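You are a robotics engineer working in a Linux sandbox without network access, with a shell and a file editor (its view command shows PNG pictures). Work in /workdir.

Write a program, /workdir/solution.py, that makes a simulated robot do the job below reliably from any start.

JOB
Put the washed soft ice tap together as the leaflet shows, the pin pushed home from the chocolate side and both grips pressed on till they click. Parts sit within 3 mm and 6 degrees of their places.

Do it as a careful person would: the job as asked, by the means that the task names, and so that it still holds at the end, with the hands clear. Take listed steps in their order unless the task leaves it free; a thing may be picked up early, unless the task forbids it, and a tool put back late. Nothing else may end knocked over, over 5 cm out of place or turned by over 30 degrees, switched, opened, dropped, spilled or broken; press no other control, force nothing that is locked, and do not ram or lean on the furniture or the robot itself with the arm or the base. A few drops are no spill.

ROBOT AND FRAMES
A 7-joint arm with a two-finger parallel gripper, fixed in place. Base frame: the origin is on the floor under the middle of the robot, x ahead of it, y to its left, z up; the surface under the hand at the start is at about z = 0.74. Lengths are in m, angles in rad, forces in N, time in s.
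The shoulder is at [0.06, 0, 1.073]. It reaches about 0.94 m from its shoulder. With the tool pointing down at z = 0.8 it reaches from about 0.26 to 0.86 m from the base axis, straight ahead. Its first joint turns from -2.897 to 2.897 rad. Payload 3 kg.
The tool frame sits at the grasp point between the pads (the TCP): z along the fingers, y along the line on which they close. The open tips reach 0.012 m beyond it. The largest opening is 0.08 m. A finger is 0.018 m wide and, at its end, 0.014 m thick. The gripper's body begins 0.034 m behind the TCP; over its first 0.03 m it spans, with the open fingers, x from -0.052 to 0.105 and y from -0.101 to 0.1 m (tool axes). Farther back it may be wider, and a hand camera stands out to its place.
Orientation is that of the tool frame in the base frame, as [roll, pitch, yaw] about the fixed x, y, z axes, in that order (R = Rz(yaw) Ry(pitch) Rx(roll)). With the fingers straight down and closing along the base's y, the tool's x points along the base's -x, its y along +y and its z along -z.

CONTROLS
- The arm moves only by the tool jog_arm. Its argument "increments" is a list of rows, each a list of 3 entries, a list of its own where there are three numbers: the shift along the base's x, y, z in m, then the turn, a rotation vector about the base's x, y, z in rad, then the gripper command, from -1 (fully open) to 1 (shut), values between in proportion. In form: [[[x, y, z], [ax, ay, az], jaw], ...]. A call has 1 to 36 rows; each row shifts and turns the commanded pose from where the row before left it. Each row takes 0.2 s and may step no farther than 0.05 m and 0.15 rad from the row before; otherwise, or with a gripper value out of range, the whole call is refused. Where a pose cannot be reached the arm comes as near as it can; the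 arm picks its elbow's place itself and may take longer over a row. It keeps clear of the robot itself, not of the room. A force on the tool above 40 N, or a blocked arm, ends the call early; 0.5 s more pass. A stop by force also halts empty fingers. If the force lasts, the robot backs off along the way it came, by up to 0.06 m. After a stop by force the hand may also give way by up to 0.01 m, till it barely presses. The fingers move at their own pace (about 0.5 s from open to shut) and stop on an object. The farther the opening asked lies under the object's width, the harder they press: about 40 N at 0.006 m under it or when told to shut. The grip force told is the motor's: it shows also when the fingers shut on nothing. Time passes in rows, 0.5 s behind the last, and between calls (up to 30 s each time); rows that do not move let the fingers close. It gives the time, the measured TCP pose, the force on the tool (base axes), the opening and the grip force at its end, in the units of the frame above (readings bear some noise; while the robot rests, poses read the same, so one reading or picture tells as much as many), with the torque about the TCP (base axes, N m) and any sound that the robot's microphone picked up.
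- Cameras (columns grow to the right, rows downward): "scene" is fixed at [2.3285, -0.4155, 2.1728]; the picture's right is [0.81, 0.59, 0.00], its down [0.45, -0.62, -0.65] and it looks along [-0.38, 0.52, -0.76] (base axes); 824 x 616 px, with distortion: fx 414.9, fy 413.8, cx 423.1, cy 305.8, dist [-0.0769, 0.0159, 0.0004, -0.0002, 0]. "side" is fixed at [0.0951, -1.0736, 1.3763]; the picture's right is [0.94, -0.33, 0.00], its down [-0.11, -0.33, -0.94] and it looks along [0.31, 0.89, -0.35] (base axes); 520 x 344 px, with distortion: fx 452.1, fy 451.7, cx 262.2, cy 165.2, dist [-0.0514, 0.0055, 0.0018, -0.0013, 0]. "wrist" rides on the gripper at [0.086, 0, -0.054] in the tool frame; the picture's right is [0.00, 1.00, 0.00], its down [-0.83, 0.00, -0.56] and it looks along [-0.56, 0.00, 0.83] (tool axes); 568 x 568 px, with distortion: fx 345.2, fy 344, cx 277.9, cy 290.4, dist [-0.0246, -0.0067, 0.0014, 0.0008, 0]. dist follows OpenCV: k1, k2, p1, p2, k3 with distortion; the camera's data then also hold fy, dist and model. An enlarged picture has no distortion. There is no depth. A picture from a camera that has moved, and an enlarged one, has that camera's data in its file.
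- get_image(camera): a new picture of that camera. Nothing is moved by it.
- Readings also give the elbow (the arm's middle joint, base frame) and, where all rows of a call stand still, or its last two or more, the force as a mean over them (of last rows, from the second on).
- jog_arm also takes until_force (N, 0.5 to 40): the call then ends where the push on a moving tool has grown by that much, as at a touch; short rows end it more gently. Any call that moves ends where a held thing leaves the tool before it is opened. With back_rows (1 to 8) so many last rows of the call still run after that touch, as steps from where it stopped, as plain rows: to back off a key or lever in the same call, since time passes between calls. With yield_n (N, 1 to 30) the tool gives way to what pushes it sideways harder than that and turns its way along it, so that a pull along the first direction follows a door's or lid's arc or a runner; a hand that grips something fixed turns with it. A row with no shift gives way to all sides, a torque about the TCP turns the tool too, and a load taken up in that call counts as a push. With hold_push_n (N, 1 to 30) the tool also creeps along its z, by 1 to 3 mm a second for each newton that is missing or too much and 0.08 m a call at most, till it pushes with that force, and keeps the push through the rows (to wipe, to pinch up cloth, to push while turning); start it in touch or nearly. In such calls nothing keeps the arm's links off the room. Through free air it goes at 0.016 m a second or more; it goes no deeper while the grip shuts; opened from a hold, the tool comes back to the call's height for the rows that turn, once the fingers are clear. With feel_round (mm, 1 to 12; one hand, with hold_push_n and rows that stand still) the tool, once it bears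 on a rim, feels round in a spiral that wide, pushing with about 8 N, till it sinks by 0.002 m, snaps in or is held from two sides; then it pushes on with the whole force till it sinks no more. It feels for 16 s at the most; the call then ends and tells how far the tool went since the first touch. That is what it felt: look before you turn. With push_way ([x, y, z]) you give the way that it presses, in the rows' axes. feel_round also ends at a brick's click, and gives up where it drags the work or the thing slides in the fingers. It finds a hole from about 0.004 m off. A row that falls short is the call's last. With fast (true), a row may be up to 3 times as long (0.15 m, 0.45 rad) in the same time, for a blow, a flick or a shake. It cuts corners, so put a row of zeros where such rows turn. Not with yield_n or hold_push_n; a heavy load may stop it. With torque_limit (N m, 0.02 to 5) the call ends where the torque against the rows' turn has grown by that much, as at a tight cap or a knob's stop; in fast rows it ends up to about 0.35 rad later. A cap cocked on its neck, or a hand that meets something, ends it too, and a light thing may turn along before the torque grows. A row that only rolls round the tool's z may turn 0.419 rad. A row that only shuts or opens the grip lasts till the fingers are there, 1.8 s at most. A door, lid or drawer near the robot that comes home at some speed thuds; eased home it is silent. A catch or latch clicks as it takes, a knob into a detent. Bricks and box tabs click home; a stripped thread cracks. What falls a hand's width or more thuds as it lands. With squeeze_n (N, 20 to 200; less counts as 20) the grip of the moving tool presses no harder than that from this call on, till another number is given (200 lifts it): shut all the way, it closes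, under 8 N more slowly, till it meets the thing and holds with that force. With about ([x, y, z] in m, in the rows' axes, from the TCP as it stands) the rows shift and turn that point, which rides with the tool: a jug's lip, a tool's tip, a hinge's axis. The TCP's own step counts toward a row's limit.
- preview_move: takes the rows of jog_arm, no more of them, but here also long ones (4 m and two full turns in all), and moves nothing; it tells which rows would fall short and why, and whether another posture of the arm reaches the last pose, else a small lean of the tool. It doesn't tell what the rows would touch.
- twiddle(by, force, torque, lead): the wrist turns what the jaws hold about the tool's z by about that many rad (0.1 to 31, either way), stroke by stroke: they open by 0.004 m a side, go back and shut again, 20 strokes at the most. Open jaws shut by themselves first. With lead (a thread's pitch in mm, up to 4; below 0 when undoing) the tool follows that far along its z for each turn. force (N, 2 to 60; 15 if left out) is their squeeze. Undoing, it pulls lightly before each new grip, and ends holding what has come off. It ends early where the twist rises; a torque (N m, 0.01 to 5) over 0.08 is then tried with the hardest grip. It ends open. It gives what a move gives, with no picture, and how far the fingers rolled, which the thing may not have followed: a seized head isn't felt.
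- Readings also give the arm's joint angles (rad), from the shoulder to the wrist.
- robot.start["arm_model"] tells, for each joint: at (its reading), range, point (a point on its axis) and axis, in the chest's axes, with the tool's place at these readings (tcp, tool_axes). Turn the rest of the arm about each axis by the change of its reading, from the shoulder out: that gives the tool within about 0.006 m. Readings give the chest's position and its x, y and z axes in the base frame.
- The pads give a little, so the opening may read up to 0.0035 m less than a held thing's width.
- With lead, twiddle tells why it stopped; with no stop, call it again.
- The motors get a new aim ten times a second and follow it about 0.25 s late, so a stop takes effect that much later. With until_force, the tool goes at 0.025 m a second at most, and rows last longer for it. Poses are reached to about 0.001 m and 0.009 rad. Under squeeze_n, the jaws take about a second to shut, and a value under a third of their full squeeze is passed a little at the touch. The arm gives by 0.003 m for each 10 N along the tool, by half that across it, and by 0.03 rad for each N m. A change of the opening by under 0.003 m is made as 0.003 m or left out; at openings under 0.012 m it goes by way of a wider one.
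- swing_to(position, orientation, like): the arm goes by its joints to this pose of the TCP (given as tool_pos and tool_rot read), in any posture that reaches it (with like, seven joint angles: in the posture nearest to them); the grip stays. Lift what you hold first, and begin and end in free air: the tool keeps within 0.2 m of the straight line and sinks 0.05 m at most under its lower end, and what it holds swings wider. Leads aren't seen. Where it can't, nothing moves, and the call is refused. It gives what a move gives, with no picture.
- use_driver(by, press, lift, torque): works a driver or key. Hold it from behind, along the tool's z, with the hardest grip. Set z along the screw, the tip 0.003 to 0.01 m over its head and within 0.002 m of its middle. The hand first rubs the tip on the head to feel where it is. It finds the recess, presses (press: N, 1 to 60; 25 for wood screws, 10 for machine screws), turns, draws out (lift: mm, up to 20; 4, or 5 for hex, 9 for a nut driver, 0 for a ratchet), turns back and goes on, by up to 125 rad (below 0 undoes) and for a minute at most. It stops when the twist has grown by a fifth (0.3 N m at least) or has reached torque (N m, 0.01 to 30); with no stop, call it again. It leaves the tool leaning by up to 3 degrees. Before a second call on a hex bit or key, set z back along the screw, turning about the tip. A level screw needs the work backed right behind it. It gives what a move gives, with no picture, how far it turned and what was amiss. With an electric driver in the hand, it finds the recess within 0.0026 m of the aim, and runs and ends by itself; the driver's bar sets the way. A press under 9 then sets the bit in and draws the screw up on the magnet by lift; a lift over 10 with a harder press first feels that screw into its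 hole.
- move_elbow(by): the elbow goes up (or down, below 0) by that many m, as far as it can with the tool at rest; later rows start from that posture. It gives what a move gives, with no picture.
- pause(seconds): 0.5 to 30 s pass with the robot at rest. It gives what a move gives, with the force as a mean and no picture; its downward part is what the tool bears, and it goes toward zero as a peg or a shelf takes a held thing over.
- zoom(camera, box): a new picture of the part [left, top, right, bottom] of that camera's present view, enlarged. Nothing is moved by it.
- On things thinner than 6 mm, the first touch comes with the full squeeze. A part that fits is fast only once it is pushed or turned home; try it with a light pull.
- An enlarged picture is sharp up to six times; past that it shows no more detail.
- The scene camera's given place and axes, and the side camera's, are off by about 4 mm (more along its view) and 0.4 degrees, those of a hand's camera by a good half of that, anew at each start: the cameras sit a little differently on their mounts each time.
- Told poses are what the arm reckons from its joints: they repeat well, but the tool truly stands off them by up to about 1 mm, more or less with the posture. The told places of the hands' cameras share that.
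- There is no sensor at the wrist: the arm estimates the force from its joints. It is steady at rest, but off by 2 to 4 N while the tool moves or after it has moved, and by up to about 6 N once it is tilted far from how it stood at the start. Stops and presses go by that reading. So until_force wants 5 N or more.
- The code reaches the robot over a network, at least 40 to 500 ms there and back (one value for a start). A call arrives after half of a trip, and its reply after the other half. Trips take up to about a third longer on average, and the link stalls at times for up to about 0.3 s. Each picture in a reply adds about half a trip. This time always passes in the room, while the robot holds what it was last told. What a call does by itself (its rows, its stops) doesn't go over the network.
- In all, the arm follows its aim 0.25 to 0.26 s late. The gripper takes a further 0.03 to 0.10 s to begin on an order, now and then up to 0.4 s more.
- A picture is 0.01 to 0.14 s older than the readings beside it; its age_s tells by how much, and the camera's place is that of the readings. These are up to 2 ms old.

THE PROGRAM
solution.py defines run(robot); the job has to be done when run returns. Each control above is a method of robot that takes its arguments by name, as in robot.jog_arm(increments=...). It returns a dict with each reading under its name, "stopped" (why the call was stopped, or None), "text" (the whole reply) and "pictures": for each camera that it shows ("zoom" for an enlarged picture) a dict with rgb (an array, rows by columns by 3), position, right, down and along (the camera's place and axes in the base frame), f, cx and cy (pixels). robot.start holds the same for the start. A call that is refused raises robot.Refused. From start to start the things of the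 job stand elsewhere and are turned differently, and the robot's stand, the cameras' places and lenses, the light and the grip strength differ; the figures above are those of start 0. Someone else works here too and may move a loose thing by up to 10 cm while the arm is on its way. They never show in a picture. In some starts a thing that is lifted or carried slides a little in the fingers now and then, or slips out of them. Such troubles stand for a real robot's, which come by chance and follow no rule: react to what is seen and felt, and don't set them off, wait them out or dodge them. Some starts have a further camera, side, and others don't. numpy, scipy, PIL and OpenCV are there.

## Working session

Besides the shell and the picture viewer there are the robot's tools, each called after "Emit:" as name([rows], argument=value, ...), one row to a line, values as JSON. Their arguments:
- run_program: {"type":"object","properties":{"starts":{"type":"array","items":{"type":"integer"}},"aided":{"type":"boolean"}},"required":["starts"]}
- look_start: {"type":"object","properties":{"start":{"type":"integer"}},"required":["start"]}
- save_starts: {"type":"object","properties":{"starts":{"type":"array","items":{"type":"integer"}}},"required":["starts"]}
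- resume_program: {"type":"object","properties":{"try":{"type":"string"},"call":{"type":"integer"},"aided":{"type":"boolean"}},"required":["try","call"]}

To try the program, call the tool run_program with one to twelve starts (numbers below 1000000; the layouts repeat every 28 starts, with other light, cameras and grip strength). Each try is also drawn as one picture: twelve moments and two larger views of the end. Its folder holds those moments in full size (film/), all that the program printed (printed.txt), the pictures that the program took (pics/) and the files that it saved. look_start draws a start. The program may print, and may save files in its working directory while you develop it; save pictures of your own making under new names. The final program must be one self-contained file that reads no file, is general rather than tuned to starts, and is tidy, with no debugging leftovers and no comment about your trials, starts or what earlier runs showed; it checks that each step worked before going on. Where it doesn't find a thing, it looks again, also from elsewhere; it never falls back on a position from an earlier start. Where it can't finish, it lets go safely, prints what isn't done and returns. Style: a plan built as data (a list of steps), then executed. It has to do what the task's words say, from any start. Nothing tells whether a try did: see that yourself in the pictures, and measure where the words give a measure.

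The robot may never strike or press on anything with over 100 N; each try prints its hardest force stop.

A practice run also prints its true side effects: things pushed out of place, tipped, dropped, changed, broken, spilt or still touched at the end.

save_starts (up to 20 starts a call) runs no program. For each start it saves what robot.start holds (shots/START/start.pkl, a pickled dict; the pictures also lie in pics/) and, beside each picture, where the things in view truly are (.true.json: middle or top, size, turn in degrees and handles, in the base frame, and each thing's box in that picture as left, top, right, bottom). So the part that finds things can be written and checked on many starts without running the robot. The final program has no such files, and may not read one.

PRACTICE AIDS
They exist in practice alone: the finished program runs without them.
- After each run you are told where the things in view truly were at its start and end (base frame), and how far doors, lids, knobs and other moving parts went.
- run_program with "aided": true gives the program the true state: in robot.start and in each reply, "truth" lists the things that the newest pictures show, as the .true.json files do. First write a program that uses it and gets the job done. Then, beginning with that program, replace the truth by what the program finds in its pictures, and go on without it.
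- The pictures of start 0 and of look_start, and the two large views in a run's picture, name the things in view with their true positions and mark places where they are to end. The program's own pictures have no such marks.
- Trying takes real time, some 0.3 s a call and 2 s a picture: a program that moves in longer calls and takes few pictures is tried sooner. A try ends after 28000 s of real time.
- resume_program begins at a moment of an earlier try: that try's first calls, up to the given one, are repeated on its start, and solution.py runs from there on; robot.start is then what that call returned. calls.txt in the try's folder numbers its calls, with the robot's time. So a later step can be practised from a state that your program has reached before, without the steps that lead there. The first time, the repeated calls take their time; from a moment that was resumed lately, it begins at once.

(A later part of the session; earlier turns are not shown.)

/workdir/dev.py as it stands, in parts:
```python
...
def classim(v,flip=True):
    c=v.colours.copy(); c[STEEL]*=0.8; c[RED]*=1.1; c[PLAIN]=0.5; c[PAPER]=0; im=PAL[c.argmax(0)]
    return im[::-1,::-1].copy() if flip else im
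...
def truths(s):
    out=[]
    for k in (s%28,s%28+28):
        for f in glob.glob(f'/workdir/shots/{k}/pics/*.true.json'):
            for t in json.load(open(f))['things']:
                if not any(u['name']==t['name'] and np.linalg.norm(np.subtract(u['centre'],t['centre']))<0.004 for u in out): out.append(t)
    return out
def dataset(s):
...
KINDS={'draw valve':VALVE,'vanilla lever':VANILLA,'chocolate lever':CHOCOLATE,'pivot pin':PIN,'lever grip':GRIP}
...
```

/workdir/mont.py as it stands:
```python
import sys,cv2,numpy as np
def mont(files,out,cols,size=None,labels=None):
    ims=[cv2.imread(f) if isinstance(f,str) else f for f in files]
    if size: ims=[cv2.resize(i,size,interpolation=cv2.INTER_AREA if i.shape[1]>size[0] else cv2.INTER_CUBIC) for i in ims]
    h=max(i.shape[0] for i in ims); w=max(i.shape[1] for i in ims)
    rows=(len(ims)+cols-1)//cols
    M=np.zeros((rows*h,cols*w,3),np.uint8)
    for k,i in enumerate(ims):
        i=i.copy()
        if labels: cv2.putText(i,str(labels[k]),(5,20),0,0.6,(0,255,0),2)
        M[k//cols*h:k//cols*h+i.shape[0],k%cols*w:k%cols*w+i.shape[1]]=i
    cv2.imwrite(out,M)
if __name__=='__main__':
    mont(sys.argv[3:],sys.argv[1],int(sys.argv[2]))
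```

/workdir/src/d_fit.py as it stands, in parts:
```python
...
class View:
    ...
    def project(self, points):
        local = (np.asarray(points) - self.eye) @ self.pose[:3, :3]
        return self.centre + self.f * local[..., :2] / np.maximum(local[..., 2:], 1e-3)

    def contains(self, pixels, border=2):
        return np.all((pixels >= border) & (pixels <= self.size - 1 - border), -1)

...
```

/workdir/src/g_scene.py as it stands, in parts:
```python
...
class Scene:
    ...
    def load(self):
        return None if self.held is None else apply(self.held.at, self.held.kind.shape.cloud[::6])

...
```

```bash
cd /workdir && cat src/e_arm.py src/f_room.py src/g_scene.py src/h_grasp.py
```

```text
# ---------------------------------------------------------------- the robot's controls

WIDEST = 80 * MM


class Trouble(Exception):
    """Something didn't go as planned; the step may be tried again."""


class Arm:
    """The arm, the jaws and the hand's camera, worked by poses."""

    def __init__(self, robot):
        self.robot, self.reading = robot, robot.start
        self.kinematics = Kinematics(robot.start)
        self.aim, self.asked = self.tool, self.width
        self.lens = View(robot.start["pictures"]["wrist"])
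        self.mounts = [inverse(self.tool) @ self.lens.told]

    @property
    def tool(self):
        return pose(Rotation.from_euler("xyz", self.reading["tool_rot"]).as_matrix(), self.reading["tool_pos"])

    @property
    def mount(self):
        """The hand camera's told pose in the tool's frame, as a mean over all pictures."""
        return nudge(self.mounts[0], np.mean([difference(mount, self.mounts[0]) for mount in self.mounts], 0))

    @property
    def joints(self):
        return np.array(self.reading["joint angles"])

    @property
    def width(self):
        return self.reading["grip_width"]

    @property
    def force(self):
        return np.array(self.reading["force"])

    def rows(self, steps, **options):
        """Send steps to the arm, which takes them to a tenth of a millimetre; their sum is kept."""
        jaw = float(np.clip(1 - 2 * self.asked / WIDEST, -1, 1))
        steps = np.diff(np.cumsum(steps, 0).round(4), axis=0, prepend=0).round(4)
        increments = [[step[:3].tolist(), step[3:].tolist(), jaw] for step in steps]
        self.reading = self.robot.jog_arm(increments=increments, **options)

    def jaws(self, opening):
        self.asked = min(opening, WIDEST)
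        self.rows(np.zeros((1, 6)))

    def jog(self, target, pace=12 * MM, **options):
        """Go straight to the target at so many m a row; tell whether nothing stopped the move."""
        whole = difference(target, self.aim)
        count = int(max(np.linalg.norm(whole[:3]) / pace, np.linalg.norm(whole[3:]) / 0.1) + 0.999)
        for done in range(0, count, 36):
            self.rows([whole / count] * min(count - done, 36), **options)
            if self.reading["stopped"]:
                self.settle(whole)
                return False
        self.aim = target
        return True

    def settle(self, step):
        """Take over the commanded pose that a stop has left."""
        if "row's line" in self.reading["stopped"]:
            share = (self.tool[:3, 3] - self.aim[:3, 3]) @ step[:3] / max(step[:3] @ step[:3], 1e-12)
            self.aim = nudge(self.aim, share * step)
        else:
            self.aim = self.tool

    def swing(self, target, joints):
        """Go to a pose by the joints; where the arm finds no way of its own, lead it along that path by rows."""
        orientation = Rotation.from_matrix(target[:3, :3]).as_euler("xyz")
        try:
            self.reading = self.robot.swing_to(position=target[:3, 3].tolist(), orientation=orientation.tolist(),
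                                               like=joints.tolist())
        except self.robot.Refused:
            count = min(int(np.abs(joints - self.joints).sum() / 0.08) + 2, 36 * 3)
            tools = [self.aim, *self.kinematics.forward(np.linspace(self.joints, joints, count)[1:-1])[0], target]
            steps = [difference(after, before) for before, after in zip(tools, tools[1:])]
            for done in range(0, len(steps), 36):
                self.rows(steps[done:done + 36])
                if self.reading["stopped"]:
                    break
        self.aim = self.tool if self.reading["stopped"] else target
        if self.reading["stopped"]:
            raise Trouble(f"a move was stopped: {self.reading['stopped']}")

    def picture(self, around=None):
        """The hand camera's picture; if points are given, enlarged to a square that holds them."""
        if around is None:
            picture = self.robot.get_image(camera="wrist")["pictures"]["wrist"]
        else:
            self.lens.pose = self.tool @ self.mount
            pixels, size = self.lens.project(around), self.lens.size.min()
            side = int(np.clip(np.ptp(pixels, axis=0).max(), size / 6, size))
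            corner = ((pixels.min(0) + pixels.max(0) - side) / 2).clip(0, self.lens.size - side).astype(int)
            box = [*corner.tolist(), *(corner + side).tolist()]
            picture = self.robot.zoom(camera="wrist", box=box)["pictures"]["zoom"]
        self.mounts.append(inverse(self.tool) @ frame(picture["along"], picture["down"], picture["position"]))
        return picture


# ---------------------------------------------------------------- keeping clear of things

FINGER = [Solid(piece, PLAIN) for piece in finger_pieces(1, 0)]
PALM = [Solid(piece, PLAIN) for piece in (
    [(x * half, y * 102, z) for z, half in ((-34, 19), (-60, 25), (-100, 33)) for x in (-1, 1) for y in (-1, 1)],
    box((-53, 0), (-17, 17), (-80, -44)),
    box((0, 111), (-17, 17), (-110, -45)),
    lathe([(55, -100), (90, -125), (90, -175)], 10))]
SIGHT = 40 * MM


def hand_corners(opening):
    finger = np.vstack([solid.corners for solid in FINGER]) + Y * opening / 2
    return np.vstack([finger, finger * (1, -1, 1), *(solid.corners for solid in PALM)])


def hand_distance(points, opening, fingers=True):
    """How near the nearest of these points, given in the tool's frame, comes to the hand."""
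    if not len(points):
        return SIGHT
    folded = np.column_stack([points[:, 0], np.abs(points[:, 1]) - opening / 2, points[:, 2]])
    return min([solid.distance(points).min() for solid in PALM]
               + [solid.distance(folded).min() for solid in FINGER if fingers])


class Obstacles:
    """The table and some things on it, for telling how far the robot would keep from them, up to SIGHT."""

    def __init__(self, table, things):
        self.table, self.things = table, list(things)
        self.cloud = np.vstack([np.zeros((1, 3)), *(apply(at, shape.cloud) for shape, at in self.things)])
        self.tree = cKDTree(self.cloud)

    def point_gaps(self, points):
        gaps = np.minimum(points[..., 2] - self.table, SIGHT)
        for shape, at in self.things:
            local = apply(inverse(at), points)
            near = np.all((local > shape.corners.min(0) - SIGHT) & (local < shape.corners.max(0) + SIGHT), -1)
            near &= gaps > 0
            if near.any():
                gaps[near] = np.minimum(gaps[near], shape.distance(local[near]))
        return gaps

    def hand_gaps(self, tools, opening, load=None):
        """For each tool pose the gap round the hand and round its load, a cloud in the tool's frame."""
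        tools, corners = np.asarray(tools), hand_corners(opening)
        gaps = self.point_gaps(apply_each(tools, corners if load is None else np.vstack([corners, load]))).min(1)
        low, high = corners.min(0) - SIGHT / 2, corners.max(0) + SIGHT / 2
        for k in np.flatnonzero(gaps > 0):
            local = (self.cloud - tools[k, :3, 3]) @ tools[k, :3, :3]
            local = local[np.all((local > low) & (local < high), 1)]
            gaps[k] = min(gaps[k], hand_distance(local, opening))
        return gaps

    def link_gaps(self, joint_points):
        """For each posture the gap round the forearm and the wrist."""
        elbow, wrist, flange = joint_points[:, 3], joint_points[:, 5], joint_points[:, 6]
        balls = np.stack([elbow, (2 * elbow + wrist) / 3, (elbow + 2 * wrist) / 3, wrist, flange], 1)
        gaps = np.minimum(self.tree.query(balls)[0], balls[..., 2] - self.table)
        return np.minimum((gaps - np.array([90, 100, 125, 115, 85]) * MM).min(1), SIGHT)


def find_route(kinematics, obstacles, joints, goal, goal_joints, opening, load=None):
    """Poses and postures to swing through, clear of everything and no higher than need be, or None."""
    def gaps(postures):
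        tools, points, _ = kinematics.forward(postures)
        return tools, np.minimum(obstacles.hand_gaps(tools, opening, load), obstacles.link_gaps(points))

    def passable(first, last):
        count = int(np.abs(last - first) @ (0.8, 0.8, 0.6, 0.6, 0.3, 0.35, 0.15) / (12 * MM)) + 3
        share = np.linspace(0, 1, count)
        tools, room = gaps(first + share[:, None] * (last - first))
        places = tools[:, :3, 3]
        travelled = np.linalg.norm(np.diff(apply_each(tools, hand_corners(opening)), axis=0), axis=2).max(1)
        travelled = np.r_[0, np.cumsum(travelled)]
        needed = np.minimum(room[0] + 0.1 * travelled, room[-1] + 0.1 * (travelled[-1] - travelled)) - 2 * MM
        stray = np.linalg.norm(places - places[0] - share[:, None] * (places[-1] - places[0]), axis=1).max()
        sag = min(places[0, 2], places[-1, 2]) - places[:, 2].min()
        return np.all(room >= np.minimum(needed, 18 * MM)) and stray < 0.15 and sag < 0.035

    def raised(tool, posture):
        inward = unit((kinematics.shoulder - tool[:3, 3]) * (1, 1, 0))
        return [(shift(up * Z + back * inward) @ tool, posture)
                for up, back in ((0.04, 0), (0.09, 0), (0.08, 0.06), (0.16, 0.04), (0.16, 0.16), (0.26, 0.2))]

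    start = kinematics.forward(joints)[0][0]
    if passable(joints, goal_joints):
        return [(goal, goal_joints)]
    stops = raised(start, joints) + raised(goal, goal_joints)
    for share, up, reach in itertools.product((0.5, 0.25, 0.75), (0.25, 0.38), (0.45,)):
        posture = joints + share * (goal_joints - joints)
        tool = kinematics.forward(posture)[0][0]
        place = kinematics.shoulder * (1, 1, 0) + reach * heading(posture[0]) + (obstacles.table + up) * Z
        stops.append((pose(tool[:3, :3], place), posture))
    postures, reached = kinematics.solve(*zip(*stops), settle=0.3)
    usable = reached & (kinematics.margin(postures) > 0.05) & (gaps(postures)[1] > 10 * MM)
    nodes = [(start, joints), *((stop[0], posture) for stop, posture, ok in zip(stops, postures, usable) if ok),
             (goal, goal_joints)]
    queue, visited = [(0.0, [0])], set()
    while queue:
        queue.sort()
        cost, path = queue.pop(0)
        here = path[-1]
        if here in visited or (here and not passable(nodes[path[-2]][1], nodes[here][1])):
            continue
        if here == len(nodes) - 1:
            return [nodes[k] for k in path[1:]]
        visited.add(here)
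        queue += [(cost + 0.05 + np.linalg.norm(node[0][:3, 3] - nodes[here][0][:3, 3]), [*path, k])
                  for k, node in enumerate(nodes) if k not in visited]
    return None


# ---------------------------------------------------------------- what stands where


def placed(things):
    return [(thing.kind.shape, thing.at) for thing in things]


def find_standing(views, kind, level, known):
    """The pose of a big thing that stands on the table, and how well its edges agree."""
    shape, maps = kind.shape, [evidence(view, known) for view in views]
    places = [place for view, colours in zip(views, maps)
              for place, area, _ in blobs(view, colours[kind.colour], level + shape.middle[2] / 2, 12 * MM)[:3]
              if area > 0.12 * shape.mean_outline and np.linalg.norm(place[:2]) < 1.15]
    steps = 0.35 * shape.radius * np.array([-1, 0, 1])
    seeds = [shift((place[0] + x, place[1] + y, level)) @ spin(Z, yaw)
             for place, x, y, yaw in itertools.product(places, steps, steps, range(0, 360, 20))]
    if kind is LEAFLET:
        seeds = [seed for seed in seeds if angle(seed[:3, 1], seed[:3, 3] * (1, 1, 0)) < 1.0]
    if not seeds:
        return None, 0.0
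    poses, scores = colour_search(views, maps, shape, seeds, 4)
    poses = poses[scores > max(0.6 * scores[0], 0.08)]
    if kind.colour == BLUE and len(poses):
        poses = np.array([at @ spin(Z, yaw) for at in poses for yaw in range(0, 360, 90)])
        poses = poses[distinct(shape, poses, -np.arange(len(poses), dtype=float), 8)]
    return best_fit(views, shape, poses, (12, 9, 6, 4, 2.5), ON_THE_TABLE, blockers=known)


class Scene:
    """What is known of the things on the table, and the moves that go by it."""

    def __init__(self, arm):
        self.arm, self.kinematics = arm, arm.kinematics
        self.things, self.overview = [], []
        self.table, self.correction = 0.74, np.eye(4)
        self.held, self.wary = None, True
        pixels = np.mgrid[0:arm.lens.size[0]:4, 0:arm.lens.size[1]:4].reshape(2, -1).T
        under = np.linalg.norm((arm.lens.on_level(pixels, self.table) - arm.tool[:3, 3])[:, :2], axis=1) < 0.13
        self.tint = [np.median(hue[pixels[under, 1], pixels[under, 0]]) for hue in arm.lens.hues[:2]]

    def the(self, kind):
        return next((thing for thing in self.things if thing.kind is kind), None)

    def others(self, *things):
        return placed(thing for thing in self.things if thing not in things)

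    def obstacles(self, *but):
        """While a part's place is in doubt, the whole table counts as high as the tallest part."""
        return Obstacles(self.table + (0.08 if self.wary else 0), self.others(*but))

    @property
    def load(self):
        return None if self.held is None else apply(self.held.at, self.held.kind.shape.cloud[::6])

    def travel(self, goal, joints):
        """Swing to a pose on a route that is clear of everything known."""
        route = find_route(self.kinematics, self.obstacles(), self.arm.joints, goal, joints, self.arm.width, self.load)
        if route is None:
            raise Trouble("no clear way for the arm")
        for tool, posture in route:
            self.arm.swing(tool, posture)

    def view(self, middle=None, radius=0.0):
        """A picture from where the hand is, enlarged round a place if one is given."""
        rim = None if middle is None else middle + radius * np.vstack([np.eye(3), -np.eye(3)]) @ self.camera[:3, :3].T
        view = View(self.arm.picture(rim), self.correction, self.tint)
        view.blockers = [(fingers_shape(round(self.arm.width, 3)), self.arm.tool)]
        return view

    @property
    def camera(self):
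        return self.arm.tool @ self.arm.mount

    def aimed_at(self, target, distance, bearing, tilt):
        """The tool pose whose camera looks at the target along this bearing, so far off the vertical."""
        along = heading(bearing) * np.sin(tilt) - Z * np.cos(tilt)
        down = heading(bearing) * np.cos(tilt) + Z * np.sin(tilt)
        return frame(along, down, target - distance * along) @ inverse(self.arm.mount)

    def look(self, target, radius, distance, earlier=(), along=None, subject=()):
        """Take a picture of a place from a free line of sight that differs from earlier ones, or lies along a way."""
        choices = list(itertools.product((1, 1.3), np.radians(np.arange(0, 360, 22.5)), np.radians((15, 30, 42, 54))))
        tools = np.array([self.aimed_at(target, far * distance, bearing, tilt) for far, bearing, tilt in choices])
        eyes = (tools @ self.arm.mount)[:, :3, 3]
        postures, margins = self.kinematics.postures(tools)
        merits = 2 * np.minimum(margins, 0.3) - 0.12 * np.abs(postures - self.arm.joints).sum(1)
        merits -= [2 * (far - 1) + abs(tilt - 0.6) for far, _, tilt in choices]
        if earlier:
            merits += 3 * np.min([np.minimum(angle(eyes - target, view.eye - target), 1.0) for view in earlier], 0)
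        if along is not None:
            merits -= 3 * angle(target - eyes, along)
        obstacles, others = self.obstacles(), self.others(*subject)
        usable = (margins > 0.08) & (obstacles.hand_gaps(tools, self.arm.width) > 20 * MM)
        usable &= obstacles.link_gaps(self.kinematics.forward(postures)[1]) > 15 * MM
        probes = target + 0.3 * radius * np.vstack([X, -X, Y, -Y, Z / 2, 0 * Z])
        for k in np.flatnonzero(usable):
            merits[k] -= sum(4 * shape.hides(at, eyes[k], probes).mean() for shape, at in others
                             if np.linalg.norm(at[:3, 3] - target) < shape.radius + distance)
        for k in sorted(np.flatnonzero(usable), key=lambda k: -merits[k])[:3]:
            with suppress(Trouble):
                self.travel(tools[k], postures[k])
                return self.view(target, radius)
        raise Trouble("no place to look from")

    def look_over(self, bearing):
        """A picture of the whole table at this bearing, from high up."""
        for reach, tilt in ((0.65, 17), (0.6, 20), (0.55, 25)):
            target = self.kinematics.shoulder * (1, 1, 0) + reach * heading(bearing) + self.table * Z
            tool = self.aimed_at(target, 0.48, bearing, np.radians(tilt))
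            postures, margins = self.kinematics.postures([tool])
            if margins[0] > 0.05:
                with suppress(Trouble):
                    self.travel(tool, postures[0])
                    self.overview.append(self.view())
                    return

    def bearing(self, place):
        way = np.asarray(place) - self.kinematics.shoulder
        return np.arctan2(way[..., 1], way[..., 0])

    def first_bearing(self):
        """Where the blue boards show in the first pictures; failing that, where the hand is."""
        places = []
        for picture in self.arm.robot.start["pictures"].values():
            view = View(picture)
            places += [place for place, area, _ in blobs(view, view.colours[BLUE] - 0.5, self.table, 20 * MM)
                       if 0.004 < area < 0.04 and 0.4 < np.linalg.norm(place[:2]) < 0.95]
        bearings = self.bearing(places or [self.arm.tool[:3, 3]])
        return (bearings.min() + bearings.max()) / 2

    def find_fixture(self, *kinds):
        """Place, by the overview, that one of these big things whose edges agree best."""
        known = placed(thing for thing in self.things if thing.kind in FIXTURES and thing.kind not in kinds)
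        found = [(*find_standing(self.overview, kind, self.table, known), kind) for kind in kinds]
        at, quality, kind = max(found, key=lambda result: result[1])
        if quality > 0.2:
            self.things = [thing for thing in self.things if thing.kind not in kinds] + [Thing(kind, at)]
        return kind

    def find_fixtures(self, block=True):
        self.find_fixture(LEAFLET)
        if block:
            self.find_fixture(BLOCK)
            self.find_fixture(LEAFLET)
        self.find_fixture(VALVE_BOARD if self.find_fixture(LEVER_BOARD, VALVE_BOARD) is LEVER_BOARD else LEVER_BOARD)

    def survey(self):
        """Look the table over till the block is found, and then to both sides of it."""
        first = self.first_bearing()
        for offset in (0, 0.45, -0.45, 0.9, -0.9, 1.35, -1.35):
            self.look_over(first + offset)
            self.find_fixtures()
            if self.the(BLOCK):
                break
        else:
            raise Trouble("the tap block is nowhere to be seen")
        middle = self.bearing(self.the(BLOCK).middle)
        for bearing in middle + np.array([0, 0.42, -0.42]):
            if np.abs(self.bearing([view.eye for view in self.overview]) - bearing).min() > 0.2:
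                self.look_over(bearing)
        self.find_fixtures()

    def measure_block(self):
        """Look at the block from all round, which also shows how the camera truly sits on the hand."""
        block, views = self.the(BLOCK), []
        for _ in range(5):
            views.append(self.look(apply(block.at, (0, 0, 0.085)), 0.085, 0.24, views, subject=[block]))
        result = calibrate(views, BLOCK.shape, block.at)
        if result is None:
            raise Trouble("the tap block doesn't look as it should")
        block.at, self.correction = result
        self.table = block.at[2, 3]
        for view in self.overview:
            view.pose = view.told @ self.correction
        self.find_fixtures(block=False)


FIXTURES = (LEAFLET, BLOCK, LEVER_BOARD, VALVE_BOARD)


# ---------------------------------------------------------------- choosing grasps

TIP = 11.5 * MM
STANDOFF, LIFT = 65 * MM, 45 * MM
SPINS = np.array([spin(Z, degrees) for degrees in range(0, 360, 10)])


@dataclass(frozen=True, eq=False)
class Grasp:
    """The tool's pose in a part's frame, the part's width there, and the price of this hold."""
    tool: np.ndarray
    width: float
    cost: float


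@dataclass(frozen=True, eq=False)
class Reach:
    """A pose for the tool, the free pose from which it gets there, the posture in that one, and their price."""
    tool: np.ndarray
    entry: np.ndarray
    joints: np.ndarray
    opening: float
    cost: float


HOLDS = {  # height on the part's z axis and width there (mm), bearings of the jaws (degrees), price
    VALVE: ((72.5, 24, (0,), 0), (35, 24, (0,), 0.5)),
    VANILLA: ((44, 14, (90, 270), 0), (44, 12, (0, 180), 0.5), (34, 12, (0, 180), 0.6)),
    CHOCOLATE: ((44, 14, (90, 270), 0), (44, 12, (0, 180), 0.5), (34, 12, (0, 180), 0.6)),
    PIN: ((-12, 18, (0,), 0), (20, 6, (0,), 0.8), (45, 6, (0,), 0.8)),
    GRIP: ((17, 24.5, (0,), 0),)}


def backed(tools, distance):
    return tools @ shift(-distance * Z)


@lru_cache(maxsize=None)
def grasps(kind):
    """All the ways to hold a part: pitched about the line of the jaws, with the tips more or less past its axis."""
    found = []
    for height, width, bearings, cost in HOLDS[kind]:
        for bearing, pitch, bite in itertools.product(bearings, range(0, 360, 15), (9.5, 7, 4.5, 2)):
            tool = spin(Z, bearing) @ shift(height * MM * Z) @ spin(Y, pitch) @ shift((bite * MM - TIP) * Z)
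            cloud = apply(inverse(tool), kind.shape.cloud)
            if hand_distance(cloud, width * MM) > -0.7 * MM and hand_distance(cloud, 0, fingers=False) > 4 * MM:
                found.append(Grasp(tool, width * MM, cost + 0.03 * (9.5 - bite) ** 2))
    return found


def spun(kind, at):
    """The poses in which a part looks the same."""
    return at @ SPINS if kind.turned else at[None]


def lean_cost(tools):
    """The price of leaning the tool; it may not point upward."""
    lean = np.arccos(np.clip(-tools[..., 2, 2], -1, 1))
    return np.where(lean < 1.6, 0.5 * lean ** 2, np.inf)


def best_reach(kinematics, obstacles, stages, limit=np.inf):
    """The cheapest of some straight runs of the tool that is clear and within reach, or None.

    Each stage gives the jaws' opening and one pose of each run: first where it works, then where it begins, then others.
    """
    tools = np.stack([poses for _, poses in stages])
    costs, room = lean_cost(tools[0]), np.full(tools.shape[1], SIGHT)
    alive = np.flatnonzero(costs < limit)
    for (opening, _), poses in zip(stages, tools):
        if len(alive):
            room[alive] = np.minimum(room[alive], obstacles.hand_gaps(poses[alive], opening))
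            alive = alive[room[alive] > 1.2 * MM]
    if not len(alive):
        return None
    costs = costs[alive] + 0.025 * np.maximum(7 - room[alive] / MM, 0) ** 2
    working, margins = kinematics.postures(tools[0, alive])
    alive, costs, working = alive[margins > 0.08], costs[margins > 0.08], working[margins > 0.08]
    if not len(alive):
        return None
    joints, reached = kinematics.solve(tools[:, alive].reshape(-1, 4, 4), np.tile(working, (len(tools), 1)), rounds=12)
    usable = reached & (obstacles.link_gaps(kinematics.forward(joints)[1]) > 0)
    margins = np.where(usable, kinematics.margin(joints), -1).reshape(len(tools), -1).min(0)
    costs = np.where(margins > 0.08, costs + 12 * np.maximum(0.4 - margins, 0) ** 2, np.inf)
    k = costs.argmin()
    if costs[k] >= limit:
        return None
    return Reach(tools[0, alive[k]], tools[1, alive[k]], joints[len(alive) + k], stages[0][0], costs[k])


def reach_to_take(kinematics, obstacles, thing, grasp, limit):
    tools = spun(thing.kind, thing.at) @ grasp.tool
    for slack, price in ((8 * MM, 0), (4 * MM, 0.5)):
        opening = grasp.width + 2 * slack
        stages = [(opening, tools), (opening, backed(tools, STANDOFF)), (opening, backed(tools, STANDOFF / 3)),
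                  (grasp.width, tools), (grasp.width, shift(LIFT * Z) @ tools)]
        reach = best_reach(kinematics, obstacles, stages, limit - price)
        if reach:
            return replace(reach, cost=reach.cost + price)
    return None


def reach_to_put(kinematics, obstacles, ends, run, grasp, limit):
    """Bring a held part by this straight run to one of the poses, and draw the opened hand back."""
    tools, opening = ends @ grasp.tool, grasp.width + 8 * MM
    stages = [(opening, tools), *((grasp.width, shift(-share * run) @ tools) for share in (1, 0.6, 0.3)),
              (opening, backed(tools, STANDOFF / 3)), (opening, backed(tools, STANDOFF * 2 / 3))]
    return best_reach(kinematics, obstacles, stages, limit)


def plan_move(kinematics, obstacles, thing, holds, ends, run, limit=np.inf):
    """The cheapest grasp with which a part can be taken and brought to one of the poses, with both reaches; or None."""
    starts, best = spun(thing.kind, thing.at), None
    bounds = [(lean_cost(starts @ grasp.tool).min(), lean_cost(ends @ grasp.tool).min()) for grasp in holds]
    for grasp, (taking, putting) in sorted(zip(holds, bounds), key=lambda pair: pair[0].cost + sum(pair[1])):
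        if grasp.cost + taking + putting >= limit - 0.1:
            break
        take = reach_to_take(kinematics, obstacles, thing, grasp, limit - grasp.cost - putting)
        put = take and reach_to_put(kinematics, obstacles, ends, run, grasp, limit - grasp.cost - take.cost)
        if put:
            best, limit = (grasp, take, put), grasp.cost + take.cost + put.cost
    return best
```

```bash
cd /workdir && cat dev.py tail_spy.py tail_phys.py t18.py t14.py t12.py build.sh
```

```text
import glob,json,pickle,time,sys,os
for _f in sorted(glob.glob('/workdir/src/[a-y]_*.py')): exec(compile(open(_f).read(),_f,'exec'))
from mont import mont
np.set_printoptions(precision=2,suppress=True,linewidth=200)
def loadpic(f):
    d=json.load(open(f[:-4]+'.json')); d['rgb']=cv2.imread(f)[:,:,::-1].copy(); return d
def overlay(view,things,scale=1,flip=True,col=(0,255,0)):
    im=cv2.resize(view.rgb[:,:,::-1],None,fx=scale,fy=scale,interpolation=cv2.INTER_CUBIC).copy()
    for shape,at in things:
        p,w,o,c=shape.lines(at,view.eye,view.blockers)
        for u in (view.project(p)+0.5)*scale-0.5:
            if abs(u).max()<5000: cv2.circle(im,(int(round(u[0]*16)),int(round(u[1]*16))),14,col,-1,cv2.LINE_AA,4)
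    return im[::-1,::-1].copy() if flip else im
def tpose(c,yaw,mid): return shift(c)@spin(Z,yaw)@shift(-np.array(mid))

PAL=np.array([(255,255,255),(150,150,150),(0,230,255),(20,70,150),(255,0,255),(0,0,255),(200,100,0),(60,110,60),(0,0,0),(0,0,0)],np.uint8)
def classim(v,flip=True):
    c=v.colours.copy(); c[STEEL]*=0.8; c[RED]*=1.1; c[PLAIN]=0.5; c[PAPER]=0; im=PAL[c.argmax(0)]
    return im[::-1,::-1].copy() if flip else im
def M(o): return pose(Rotation.from_euler('xyz',o['tool_rot']).as_matrix(),o['tool_pos'])
def truths(s):
    out=[]
    for k in (s%28,s%28+28):
        for f in glob.glob(f'/workdir/shots/{k}/pics/*.true.json'):
            for t in json.load(open(f))['things']:
                if not any(u['name']==t['name'] and np.linalg.norm(np.subtract(u['centre'],t['centre']))<0.004 for u in out): out.append(t)
    return out
def dataset(s):
    d=sorted(glob.glob(f'/workdir/runs/*_start{s}/data.pkl'))[-1]; D=pickle.load(open(d,'rb')); d=os.path.dirname(d)
    for e,f in zip(D['log'],sorted(glob.glob(f"{d}/pics/*.png"))[-len(D['log']):]):
        v=View(loadpic(f),D['corr'],D['tint']); v.blockers=[(fingers_shape(round(e['width'],3)),e['tool'])]; v.tool=e['tool']; e['view']=v
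    K={k.name:k for k in FIXTURES}; D['things']=[Thing(K[n],at) for n,at in D['things']]
    D['over']=[e['view'] for e in D['log'] if e['tag']=='over']; D['block']=[e['view'] for e in D['log'] if e['tag']=='block']
    P=[e for e in D['log'] if isinstance(e['tag'],dict)]
    D['parts']=[(P[k]['tag'],[P[k]['view'],P[k+1]['view']]) for k in range(0,len(P),2)]
    return D
KINDS={'draw valve':VALVE,'vanilla lever':VANILLA,'chocolate lever':CHOCOLATE,'pivot pin':PIN,'lever grip':GRIP}
class Mock:
    class Refused(Exception): pass
    def __init__(s,n):
        s.start=pickle.load(open(f'/workdir/shots/{n}/start.pkl','rb')); s.o=dict(s.start); s.K=Kinematics(s.start); s.log=[]
    def put(s,T,q):
        s.o=dict(s.o,tool_pos=T[:3,3].tolist(),tool_rot=Rotation.from_matrix(T[:3,:3]).as_euler('xyz').tolist(),stopped=None); s.o['joint angles']=list(q); return s.o
    def swing_to(s,position,orientation,like):
        s.log.append('swing'); return s.put(pose(Rotation.from_euler('xyz',orientation).as_matrix(),position),like)

import pickle, time, builtins
np.set_printoptions(precision=2, suppress=True, linewidth=200)
LOG = open('log.txt', 'w')
def log(*a): builtins.print(*a, file=LOG, flush=True)
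class Spy:
    def __init__(s, robot):
        s.r, s.start, s.Refused, s.truth, s.n = robot, robot.start, robot.Refused, [], 0
        s.note(robot.start)
    def note(s, o):
        for t in o.get('truth') or []:
            s.truth = [u for u in s.truth if not (u['name'] == t['name'] and np.linalg.norm(np.subtract(u['centre'], t['centre'])) < 0.004)] + [t]
    def __getattr__(s, name):
        def call(**k):
            try: o = getattr(s.r, name)(**k)
            except s.Refused as e:
                log('   REFUSED', name, e); raise
            s.note(o); s.n += 1; s.last = o
            if 'tool_pos' in o and name not in ('zoom', 'get_image'):
                extra = {a: b for a, b in k.items() if a not in ('increments', 'position', 'orientation', 'like')}
                log(f"   {s.n} {o['time_s']:.0f}s {name[:5]} {len(k.get('increments', []))} {extra or ''} p{np.array(o['tool_pos']) * 1000} F{np.array(o['force']).round(1)} w{o['grip_width'] * 1000:.1f} g{o['grasp_force']:.0f}", o['stopped'] or '', {a: b for a, b in o.items() if a not in s.start and a not in ('truth','mean force') and 'joints allow' not in a} or '')
            return o
        return call
KINDS={'draw valve':VALVE,'vanilla lever':VANILLA,'chocolate lever':CHOCOLATE,'pivot pin':PIN,'lever grip':GRIP}
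def in_hand(sc, reaches=(3,2,1.2,0.7,0.4)):
    arm, h = sc.arm, sc.held
    at = arm.tool @ h.at
    v = sc.view(apply(at, h.kind.shape.middle), h.kind.shape.radius)
    new = fit([v], h.kind.shape, at, reaches, spring((3,0.4,3),(0.5,5,0.5), arm.tool[:3,:3]), about=arm.tool[:3,3])
    log('in hand', difference(inverse(arm.tool) @ new, h.at)*1000, round(agreement([v], h.kind.shape, new),2), [(t['name'],np.array(t['centre'])*1000-apply(new,h.kind.shape.middle)*1000,t['tilt']) for t in arm.robot.last.get('truth',[]) if KINDS.get(t['name']) is h.kind])
    h.at = inverse(arm.tool) @ new
def take(sc, th, grasp, reach):
    arm = sc.arm
    arm.jaws(reach.opening); sc.travel(reach.entry, reach.joints)
    v = sc.view(th.middle, th.kind.shape.radius + 0.005)
    new = fit([v], th.kind.shape, th.at, (3,2,1.2,0.7,0.4), spring((1.5,1.5,0.5),(1,1,2)), blockers=sc.others(th))
    log('pre', th.kind.name, difference(new, th.at)*1000, round(agreement([v], th.kind.shape, new),2))
    tool = new @ inverse(th.at) @ reach.tool; th.at = tool @ inverse(grasp.tool)
    arm.jog(backed(tool, 0.025)); arm.jog(tool, 3*MM, until_force=12)
    arm.jaws(0)
    sc.things.remove(th); sc.held = Thing(th.kind, inverse(arm.tool) @ th.at)
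    sc.held.at[1,3] -= apply(sc.held.at, apply(grasp.tool, np.zeros(3)))[1]
    arm.jog(shift(LIFT*Z) @ arm.aim)
    in_hand(sc)
def run(robot):
    robot = Spy(robot); arm = Arm(robot); sc = Scene(arm)
    sc.survey(); sc.measure_block()
    for t in list(robot.truth):
        k = KINDS.get(t['name'])
        if k is None: continue
        c = np.array(t['centre']) + Z*(sc.table-0.74)
        if k is PIN: at = frame(-heading(np.radians(t['yaw'])), Z, c+0.0445*heading(np.radians(t['yaw'])))
        else: at = shift(c) @ spin(Z, t['yaw']) @ spin(Y, t['tilt']) @ shift(-k.shape.middle)
        sc.things.append(Thing(k, at))
    sc.wary = False
    B = sc.the(BLOCK).at; done = []
    seats = [(VALVE,shift((-.028,.0125,.048)),-Z,0.085,0.05),(VALVE,shift((.028,.0125,.048)),-Z,0.085,0.05),(VANILLA,shift((-.028,-.0215,.1106)),Y,0.065,0.054),(CHOCOLATE,shift((.028,-.0215,.1106)),Y,0.065,0.054),(PIN,frame(-X,Z,(.052,-.0215,.1091)),-X,0.125,0.109)]
    for k, home, way, lead, depth in seats:
        th = [t for t in sc.things if t.kind is k and t not in done][0]
        way = B[:3,:3] @ way
        grasp, tk, put = plan_move(sc.kinematics, sc.obstacles(th), th, grasps(k), spun(k, B@home), way*lead)
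        take(sc, th, grasp, tk)
        sc.travel(put.entry, put.joints)
        in_hand(sc)
        v = sc.view(apply(B, (0,0,0.085)), 0.09)
        b = fit([v], BLOCK.shape, B, (4,3,2,1.2,0.7,0.4), spring((2,2,0.7),(0.15,0.15,1)), blockers=[(k.shape, arm.tool @ sc.held.at), *sc.others(sc.the(BLOCK))])
        log('block', difference(b, B)*1000)
        end = b @ inverse(B) @ put.tool @ inverse(grasp.tool) @ inverse(sc.held.at)
        log('end', end[:3,3]*1000, 'way', way)
        arm.jog(shift(-way*(depth+0.004)) @ end)
        log('mouth error', difference(arm.tool, arm.aim)*1000)
        for left in np.r_[np.arange(depth-0.004, 0.008, -0.008), np.arange(0.006,-0.0141,-0.002)] if k is not VALVE else (0.002,-0.002):
            ok = arm.jog(shift(-way*left) @ end, 1*MM, until_force=25)
            log(f'left {left*1000:.0f} true {(end[:3,3]-arm.tool[:3,3])@way*1000:.1f} push {-arm.force@way:.1f}', robot.last['text'][-150:] if 'ound' in robot.last['text'] or 'click' in robot.last['text'] else '')
            if not ok or -arm.force@way > (30 if k is not VANILLA and k is not CHOCOLATE else 8): break
        in_hand(sc)
        arm.jog(shift(way*min(0,(arm.tool[:3,3]-arm.aim[:3,3])@way)-(0.001*Z if k in (VANILLA,CHOCOLATE) else 0)) @ arm.aim, 3*MM)
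        arm.jaws(put.opening); th.at = B @ home; sc.things.append(th); sc.held = None; done.append(th)
        arm.jog(backed(arm.aim, STANDOFF*2/3))
        v = sc.view(th.middle, 0.06)
        log('truth', [(t['name'], apply(inverse(B), t['centre'])*1000, t['tilt']) for t in robot.last.get('truth',[]) if KINDS.get(t['name']) is k])
from dev import *
def candidates(views, kind, table, known, places):
    tiles={}
    for p in places: tiles.setdefault(tuple((p[:2]//0.05).astype(int)),[]).append(p)
    P=[];Sc=[]
    for pl in tiles.values():
        pl=np.array(pl); c=pl.mean(0)+0.02*Z
        use=[k for k,v in enumerate(views) if v.contains(v.project(c),25) and not any(sh.hides(at,v.eye,c[None])[0] for sh,at in [*known,*v.blockers])]
        if not use: continue
        vs=[views[k] for k in use]
        poses,sc=outline_search(vs,[E[k] for k in use],kind,pl,40)
        cs=colour_scores(vs,[EV[k] for k in use],kind.shape,poses,c)
        P.append(poses); Sc.append(np.c_[sc,cs,np.full(len(sc),len(use))])
    return np.vstack(P),np.vstack(Sc)
for s in map(int,sys.argv[1:]):
    D=dataset(s); views=D['over']; t0=time.time(); table=D['table']
    known=placed(t for t in D['things'] if t.kind.colour!=BLUE)
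    E=[edge_maps(v,v.f/0.48) for v in views]; EV=[evidence(v,[]) for v in views]
    B=[t for t in D['things'] if t.kind is BLOCK][0].at
    places=grid(B[:3,3],0.5,4*MM); r=np.linalg.norm(places[:,:2]-(0.06,0),axis=1); places=places[(r>0.3)&(r<0.95)]
    seen=np.zeros(len(places)); bare=np.zeros(len(places),bool)
    for v in views:
        ground=np.maximum(v.colours[WOOD],v.colours[BLUE]); ground=cv2.blur(ground,(9,9)); ground=cv2.erode(ground,np.ones((11,11)))
        px=v.project(places+0.015*Z); ins=v.contains(px); g=sample(ground,px[None])[0] if len(px)<32000 else np.concatenate([sample(ground,p[None])[0] for p in np.array_split(px,4)])
        for sh,at in [*known,*v.blockers]: ins&=~sh.hides(at,v.eye,places+0.015*Z)
        seen+=ins; bare|=ins&(g>0.6)
    places=places[(seen>0)&~bare]
    out=f'{s} {len(places)}:'
    for kind,n in ((VALVE,2),(VANILLA,1),(CHOCOLATE,1),(PIN,1),(GRIP,2)):
        P,S=candidates(views,kind,table,known,places); tot=S[:,0]+0.15*S[:,1]
        mids=apply_each(P,kind.shape.middle[None])[:,0]; tr=[t['centre'] for t,_ in D['parts'] if KINDS[t['name']] is kind]
        out+=f'\n   {kind.name[:4]}'
        for j in range(n+2):
            k=tot.argmax(); d=np.linalg.norm(np.array(tr)-mids[k],axis=1).min()
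            out+=f" {'+' if d<0.015 else '-'}{S[k,0]:.2f}/{S[k,1]:.2f}/{S[k,2]:.0f}"; tot[np.linalg.norm((mids-mids[k])[:,:2],axis=1)<0.028]=-9
    print(out.replace('\n  ',' |'),round(time.time()-t0),flush=True)
from dev import *
s=0
D=dataset(s); sc=Scene(Arm(Mock(s))); sc.things=list(D['things']); sc.table=D['table']; sc.wary=False
res=pickle.load(open('res.pkl','rb'))
known=placed(t for t in D['things'] if t.kind.colour!=BLUE)
for t,vs in D['parts']:
    k=KINDS[t['name']]; c=np.array(t['centre'])+Z*(sc.table-0.74)
    if k is PIN: at=frame(-heading(np.radians(t['yaw'])),Z,c+0.0445*heading(np.radians(t['yaw'])))
    elif t['tilt']==0: at=tpose(c,t['yaw'],k.shape.middle)
    else: at,q=recognise(vs,k,c,0.04,sc.table,known)
    sc.things.append(Thing(k,at))
B=sc.the(BLOCK).at
seats=[(VALVE,shift((-.028,.0125,.044)),-Z*0.085),(VALVE,shift((.028,.0125,.044)),-Z*0.085),(VANILLA,shift((-.028,-.0215,.1082)),Y*0.065),(CHOCOLATE,shift((.028,-.0215,.1082)),Y*0.065),(PIN,frame(-X,Z,(.052,-.0215,.1082)),-X*0.125),(GRIP,shift((-.028,-.0215,.1652)),-Z*.04),(GRIP,shift((.028,-.0215,.1652)),-Z*.04)]
done=[]
for k,home,run in seats:
    th=[t for t in sc.things if t.kind is k and t not in done][0]; t0=time.time()
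    m=plan_move(sc.kinematics,sc.obstacles(th),th,grasps(k),spun(k,B@home),B[:3,:3]@run)
    print(k.name,len(grasps(k)),m and (m[0].tool[:3,2:].T*[[1],[1000]],m[0].cost,m[1].cost,m[2].cost),round(time.time()-t0,1))
    th.at=B@home; done.append(th)
from dev import *
ims=[];res={}
for s in map(int,sys.argv[1:]):
    D=dataset(s); known=placed(t for t in D['things'] if t.kind.colour!=BLUE); out=f'{s}:'
    for i,(t,vs) in enumerate(D['parts']):
        k=KINDS[t['name']]; t0=time.time()
        others=[(KINDS[u['name']].shape,tpose(u['centre'],0,KINDS[u['name']].shape.middle)) for u,_ in D['parts'] if u is not t and u['name']==t['name'] and u['tilt']==0]
        c=np.array(t['centre'])

        at,q=recognise(vs,k,np.r_[c[:2]+0.008,0.77],0.025,D['table'],known)
        if at is None: e=np.ones(3); tilt=0
        else: e=apply(at,k.shape.middle)-t['centre']-Z*(D['table']-0.74); tilt=np.degrees(angle(at[:3,2],Z))
        bad=np.linalg.norm(e)>0.003 or abs(tilt-(90 if k is PIN else t['tilt']))>5
        out+=f" {k.name[:4]} {q:.2f}"+(f" BAD{(e*1000).round()} {tilt:.0f}/{t['tilt']}" if bad else '')
        res[s,i]=(at,q,bad)
        if bad:
            for v in vs: ims+=[overlay(v,[(k.shape,at)] if at is not None else []),classim(v)]
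    print(out,round(time.time()-t0,1),flush=True)
pickle.dump(res,open('res.pkl','wb'))
if ims: mont(ims[:32],'v/a.png',8,size=(240,240))
#!/bin/bash
# build.sh [dev tail files]
cd /workdir; cat src/[a-z]_*.py "$@" > solution.py; python3 -m py_compile solution.py && wc -l solution.py
```

View /workdir/start0/pics/000_wrist.png

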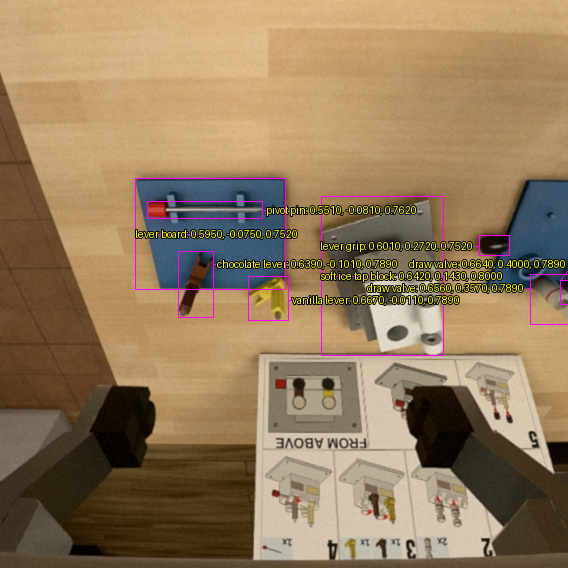

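```bash
cd /workdir && ls runs | tr '\n' ' '; ls runs/016_start0 runs/016_start0/pics | head -60; cat runs/016_start0/log.txt | cut -c1-200 | sed -n 1,40p; python3 -c "
import json
d=json.load(open('shots/0/pics/000_scene.true.json'))
for t in d['things']: print(t)
"
```

```text
003_start0 004_start0 005_start0 006_start0 007_start0 007_start13 007_start19 007_start2 008_start0 008_start1 008_start2 008_start3 008_start4 008_start5 008_start6 008_start7 008_start8 008_start9 009_start0 010_start0 011_start0 011_start1 012_start11 012_start13 012_start15 012_start16 012_start17 012_start18 012_start2 012_start4 012_start6 012_start7 012_start8 012_start9 013_start0 014_start0 015_start0 016_start0 017_start0 runs/016_start0:
calls.txt
film
film.png
log.txt
pics
printed.txt
solution.py

runs/016_start0/pics:
000_scene.json
000_scene.png
000_side.json
000_side.png
000_wrist.json
000_wrist.png
002_wrist.json
002_wrist.png
005_wrist.json
005_wrist.png
007_wrist.json
007_wrist.png
010_zoom.json
010_zoom.png
013_zoom.json
013_zoom.png
015_zoom.json
015_zoom.png
018_zoom.json
018_zoom.png
020_zoom.json
020_zoom.png
024_zoom.json
024_zoom.png
030_zoom.json
030_zoom.png
035_zoom.json
035_zoom.png
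036_zoom.json
036_zoom.png
043_zoom.json
043_zoom.png
047_zoom.json
047_zoom.png
051_zoom.json
051_zoom.png
057_zoom.json
057_zoom.png
061_zoom.json
061_zoom.png
062_zoom.json
062_zoom.png
069_zoom.json
069_zoom.png
073_zoom.json
073_zoom.png
077_zoom.json
077_zoom.png
083_zoom.json
083_zoom.png
   1 2s swing 0  p[ 619.4  138.6 1120.8] F[-0.5 -1.1 -0.6] w80.1 g0  
   3 5s swing 0  p[ 513.4  356.  1121.2] F[ 1.3 -0.3 -0.2] w80.1 g0  
   5 8s swing 0  p[ 627.5  -99.9 1121.8] F[ 0.8 -0.7  0.1] w80.1 g0  
   7 14s swing 0  p[606.5 130.8 972.6] F[ 0.5 -0.6 -0.2] w80.1 g0  
   9 19s swing 0  p[679.4 143.3 972.4] F[-0.1  0.6 -1.2] w80.1 g0  
   11 22s swing 0  p[641.3  49.1 944.2] F[-0.7  0.  -1.2] w80.1 g0  
   13 28s swing 0  p[615.5 206.3 960.4] F[-0.2 -1.1 -2.5] w80.1 g0  
   15 29s swing 0  p[553.7 180.5 943.2] F[ 1.1  1.7 -1.6] w80.1 g0  
   17 33s jog_a 1  p[553.9 180.5 943.4] F[ 1.3  1.6 -1.5] w40.0 g0  
   18 36s swing 0  p[664.1 400.3 889.4] F[ 0.4  1.4 -1. ] w40.0 g0  
pre valve [-0.39 -0.85  0.28  2.28  0.99 -1.32] 0.91
   20 38s jog_a 4  p[663.4 397.7 849.4] F[ 0.9  0.8 -0.5] w40.0 g0  
   21 40s jog_a 9 {'until_force': 12} p[663.  399.  824.3] F[ 0.7  0.8 -1. ] w40.0 g0  
   22 41s jog_a 1  p[663.  398.9 824.4] F[ 0.8  0.7 -0.9] w22.9 g40  
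   23 42s jog_a 4  p[663.3 398.5 869.4] F[ 0.   0.2 -3.4] w22.9 g40  
in hand [ -0.3    0.55  -0.45 -17.77  -1.91  -0.03] 0.93 [('draw valve', array([0.77, 0.79, 0.54]), 1), ('draw valve', array([ -7.23, -41.21, -45.46]), 0)]
   25 46s swing 0  p[663.4 398.3 959. ] F[ 0.3 -0.5 -1.7] w22.9 g40  
   26 47s swing 0  p[671.9 139.  987.3] F[ 0.1 -0.6 -1.5] w22.9 g40  
   27 48s swing 0  p[672.  139.6 947.3] F[ 1.   1.4 -1.6] w22.9 g40  
in hand [-0.29 -0.2   0.39 -2.11 -0.85  0.03] 0.91 [('draw valve', array([0.21, 1.01, 0.04]), 1), ('draw valve', array([ -15.79,  218.01, -122.96]), 0)]
block [ 0.15 -0.   -0.15  0.8   0.91  0.18]
end [673.15 140.48 861.86] way [-0.  0. -1.]
   30 50s jog_a 3  p[672.8 140.3 915.8] F[ 0.3 -0.4 -1.7] w22.9 g40  
mouth error [-0.36 -0.15 -0.06 -0.9  -0.53  1.28]
   31 58s jog_a 36 {'until_force': 25} p[673.4 140.7 879.9] F[ 0.1  0.7 -2.3] w22.9 g40  
   32 62s jog_a 16 {'until_force': 25} p[673.6 140.7 863.8] F[ 0.  -0.3 -0.5] w22.9 g40  
left 2 true 1.9 push -0.5 
   33 63s jog_a 4 {'until_force': 25} p[673.7 140.8 861.8] F[-1.4 -0.9  4.6] w22.9 g40  
left -2 true -0.1 push 4.6 
in hand [ 0.46 -0.07 -0.03 -1.76  6.57  0.07] 0.55 [('draw valve', array([0.42, 0.87, 0.49]), 0), ('draw valve', array([-16.58, 216.87, -37.51]), 0)]
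   35 64s jog_a 1  p[672.9 140.2 861.9] F[ 0.4 -0.3  0.4] w22.9 g41  
   36 65s jog_a 1  p[672.9 140.2 861.9] F[ 0.4 -0.4  0. ] w31.9 g0  
   37 66s jog_a 4  p[673.9 140.1 904.3] F[-0.9  0.5 -1.7] w31.9 g0  
truth [('draw valve', array([-28.42,  11.33,  87.28]), 0), ('draw valve', array([ -82.22, -198.45,   49.13]), 0)]
   39 68s jog_a 1  p[673.5 140.3 904.8] F[-1.   1.  -1.7] w39.8 g0  
   40 70s swing 0  p[655.8 357.3 889.7] F[-0.5 -0.7 -1.5] w39.8 g0  
pre valve [-0.4  -1.   -0.04  2.7   0.5  -0.48] 0.87
   42 72s jog_a 4  p[655.3 356.  849.4] F[ 0.   0.3 -0.1] w39.8 g0  
   43 74s jog_a 9 {'until_force': 12} p[655.5 355.7 824.1] F[ 0.9 -0.3 -0.5] w39.8 g0  
   44 75s jog_a 1  p[655.5 355.7 824.3] F[ 0.9 -0.5 -0.2] w22.9 g40  
{'name': 'soft ice tap block', 'centre': [0.642, 0.143, 0.8], 'size': [0.17, 0.13, 0.119], 'yaw': -161.0, 'tilt': 0, 'foot_top_z': [0.74, 0.859], 'box': [192, 248, 226, 279]}
{'name': 'draw valve', 'centre': [0.664, 0.4, 0.789], 'size': [0.024, 0.024, 0.078], 'yaw': -123.0, 'tilt': 0, 'foot_top_z': [0.75, 0.828], 'box': [250, 231, 258, 243]}
{'name': 'vanilla lever', 'centre': [0.667, -0.011, 0.789], 'size': [0.018, 0.054, 0.078], 'yaw': -145.0, 'tilt': 0, 'foot_top_z': [0.75, 0.828], 'box': [184, 277, 193, 295]}
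{'name': 'draw valve', 'centre': [0.656, 0.357, 0.789], 'size': [0.024, 0.024, 0.078], 'yaw': 0.0, 'tilt': 0, 'foot_top_z': [0.75, 0.828], 'box': [242, 234, 251, 247]}
{'name': 'chocolate lever', 'centre': [0.639, -0.101, 0.789], 'size': [0.018, 0.054, 0.078], 'yaw': 63.0, 'tilt': 0, 'foot_top_z': [0.75, 0.828], 'box': [162, 291, 173, 303]}
{'name': 'pivot pin', 'centre': [0.551, -0.081, 0.762], 'size': [0.129, 0.018, 0.018], 'yaw': -90.0, 'tilt': 11, 'foot_top_z': [0.751, 0.773], 'box': [150, 280, 175, 297]}
{'name': 'lever grip', 'centre': [0.47, 0.372, 0.754], 'size': [0.025, 0.025, 0.028], 'yaw': 79.0, 'tilt': 180, 'foot_top_z': [0.74, 0.768], 'box': [227, 229, 232, 235]}
{'name': 'lever grip', 'centre': [0.601, 0.272, 0.752], 'size': [0.025, 0.025, 0.028], 'yaw': 166.0, 'tilt': 87, 'foot_top_z': [0.737, 0.767], 'box': [227, 249, 233, 255]}
{'name': 'lever board', 'centre': [0.595, -0.075, 0.752], 'size': [0.17, 0.15, 0.024], 'yaw': -90.0, 'tilt': 0, 'foot_top_z': [0.74, 0.764], 'box': [147, 276, 195, 312]}
```

```bash
cd /workdir && python3 - <<'E'
import json,glob
from dev import *
for s in range(28):
    T=truths(s)
    print(s, ' | '.join(f"{t['name'].split()[-1][:5]} {t['centre'][0]:.2f},{t['centre'][1]:.2f} y{t['yaw']:.0f}"+(f" t{t['tilt']}" if t['tilt'] else '') for t in T if t['name'] in ('soft ice tap block',) or 'leaf' in t['name']), len(T), set(t['name'] for t in T)-set(KINDS)-{'soft ice tap block','lever board','valve board'})
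E
```

```text
0 block 0.64,0.14 y-161 9 set()
1 block 0.36,0.64 y54 9 set()
2 block 0.44,0.63 y27 8 set()
3 block 0.57,0.16 y62 9 set()
4 block 0.64,0.17 y-76 10 set()
5 block 0.44,0.62 y-151 9 set()
6 block 0.39,0.62 y-108 10 set()
7 block 0.45,0.64 y-149 10 set()
8 block 0.63,0.16 y119 10 set()
9 block 0.66,0.14 y179 9 set()
10 block 0.70,0.09 y116 10 set()
11 block 0.39,0.61 y127 10 set()
12 block 0.46,0.67 y-175 8 set()
13 block 0.56,0.27 y179 9 set()
14 block 0.70,0.30 y-50 9 set()
15 block 0.53,0.64 y119 8 set()
16 block 0.70,0.32 y-10 9 set()
17 block 0.39,0.58 y-167 8 set()
18 block 0.41,0.72 y116 9 set()
19 block 0.65,0.21 y-166 9 set()
20 block 0.39,0.54 y-120 8 set()
21 block 0.62,0.09 y-16 9 set()
22 block 0.61,0.19 y-63 9 set()
23 block 0.41,0.60 y154 9 set()
24 block 0.28,0.66 y-175 8 set()
25 block 0.32,0.61 y-159 9 set()
26 block 0.66,0.14 y58 9 set()
27 block 0.62,0.32 y-68 9 set()
```

```bash
cd /workdir && cat > t19.py <<'E'
from dev import *
ims=[]
for s in (6,7):
    D=dataset(s)
    for t,_ in D['parts']:
        if t['name']=='draw valve':
            for v in D['over']:
                p=v.project(np.array(t['centre'])).astype(int)
                if v.contains(p,30):
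                    a=v.rgb[max(p[1]-50,0):p[1]+50,max(p[0]-50,0):p[0]+50,::-1]; b=classim(v,False)[max(p[1]-50,0):p[1]+50,max(p[0]-50,0):p[0]+50]
                    ims+=[a[::-1,::-1].copy(),b[::-1,::-1].copy()]
mont(ims,'v/a.png',8,size=(200,200))
E
python3 t19.py
```

```text
(no output)
```

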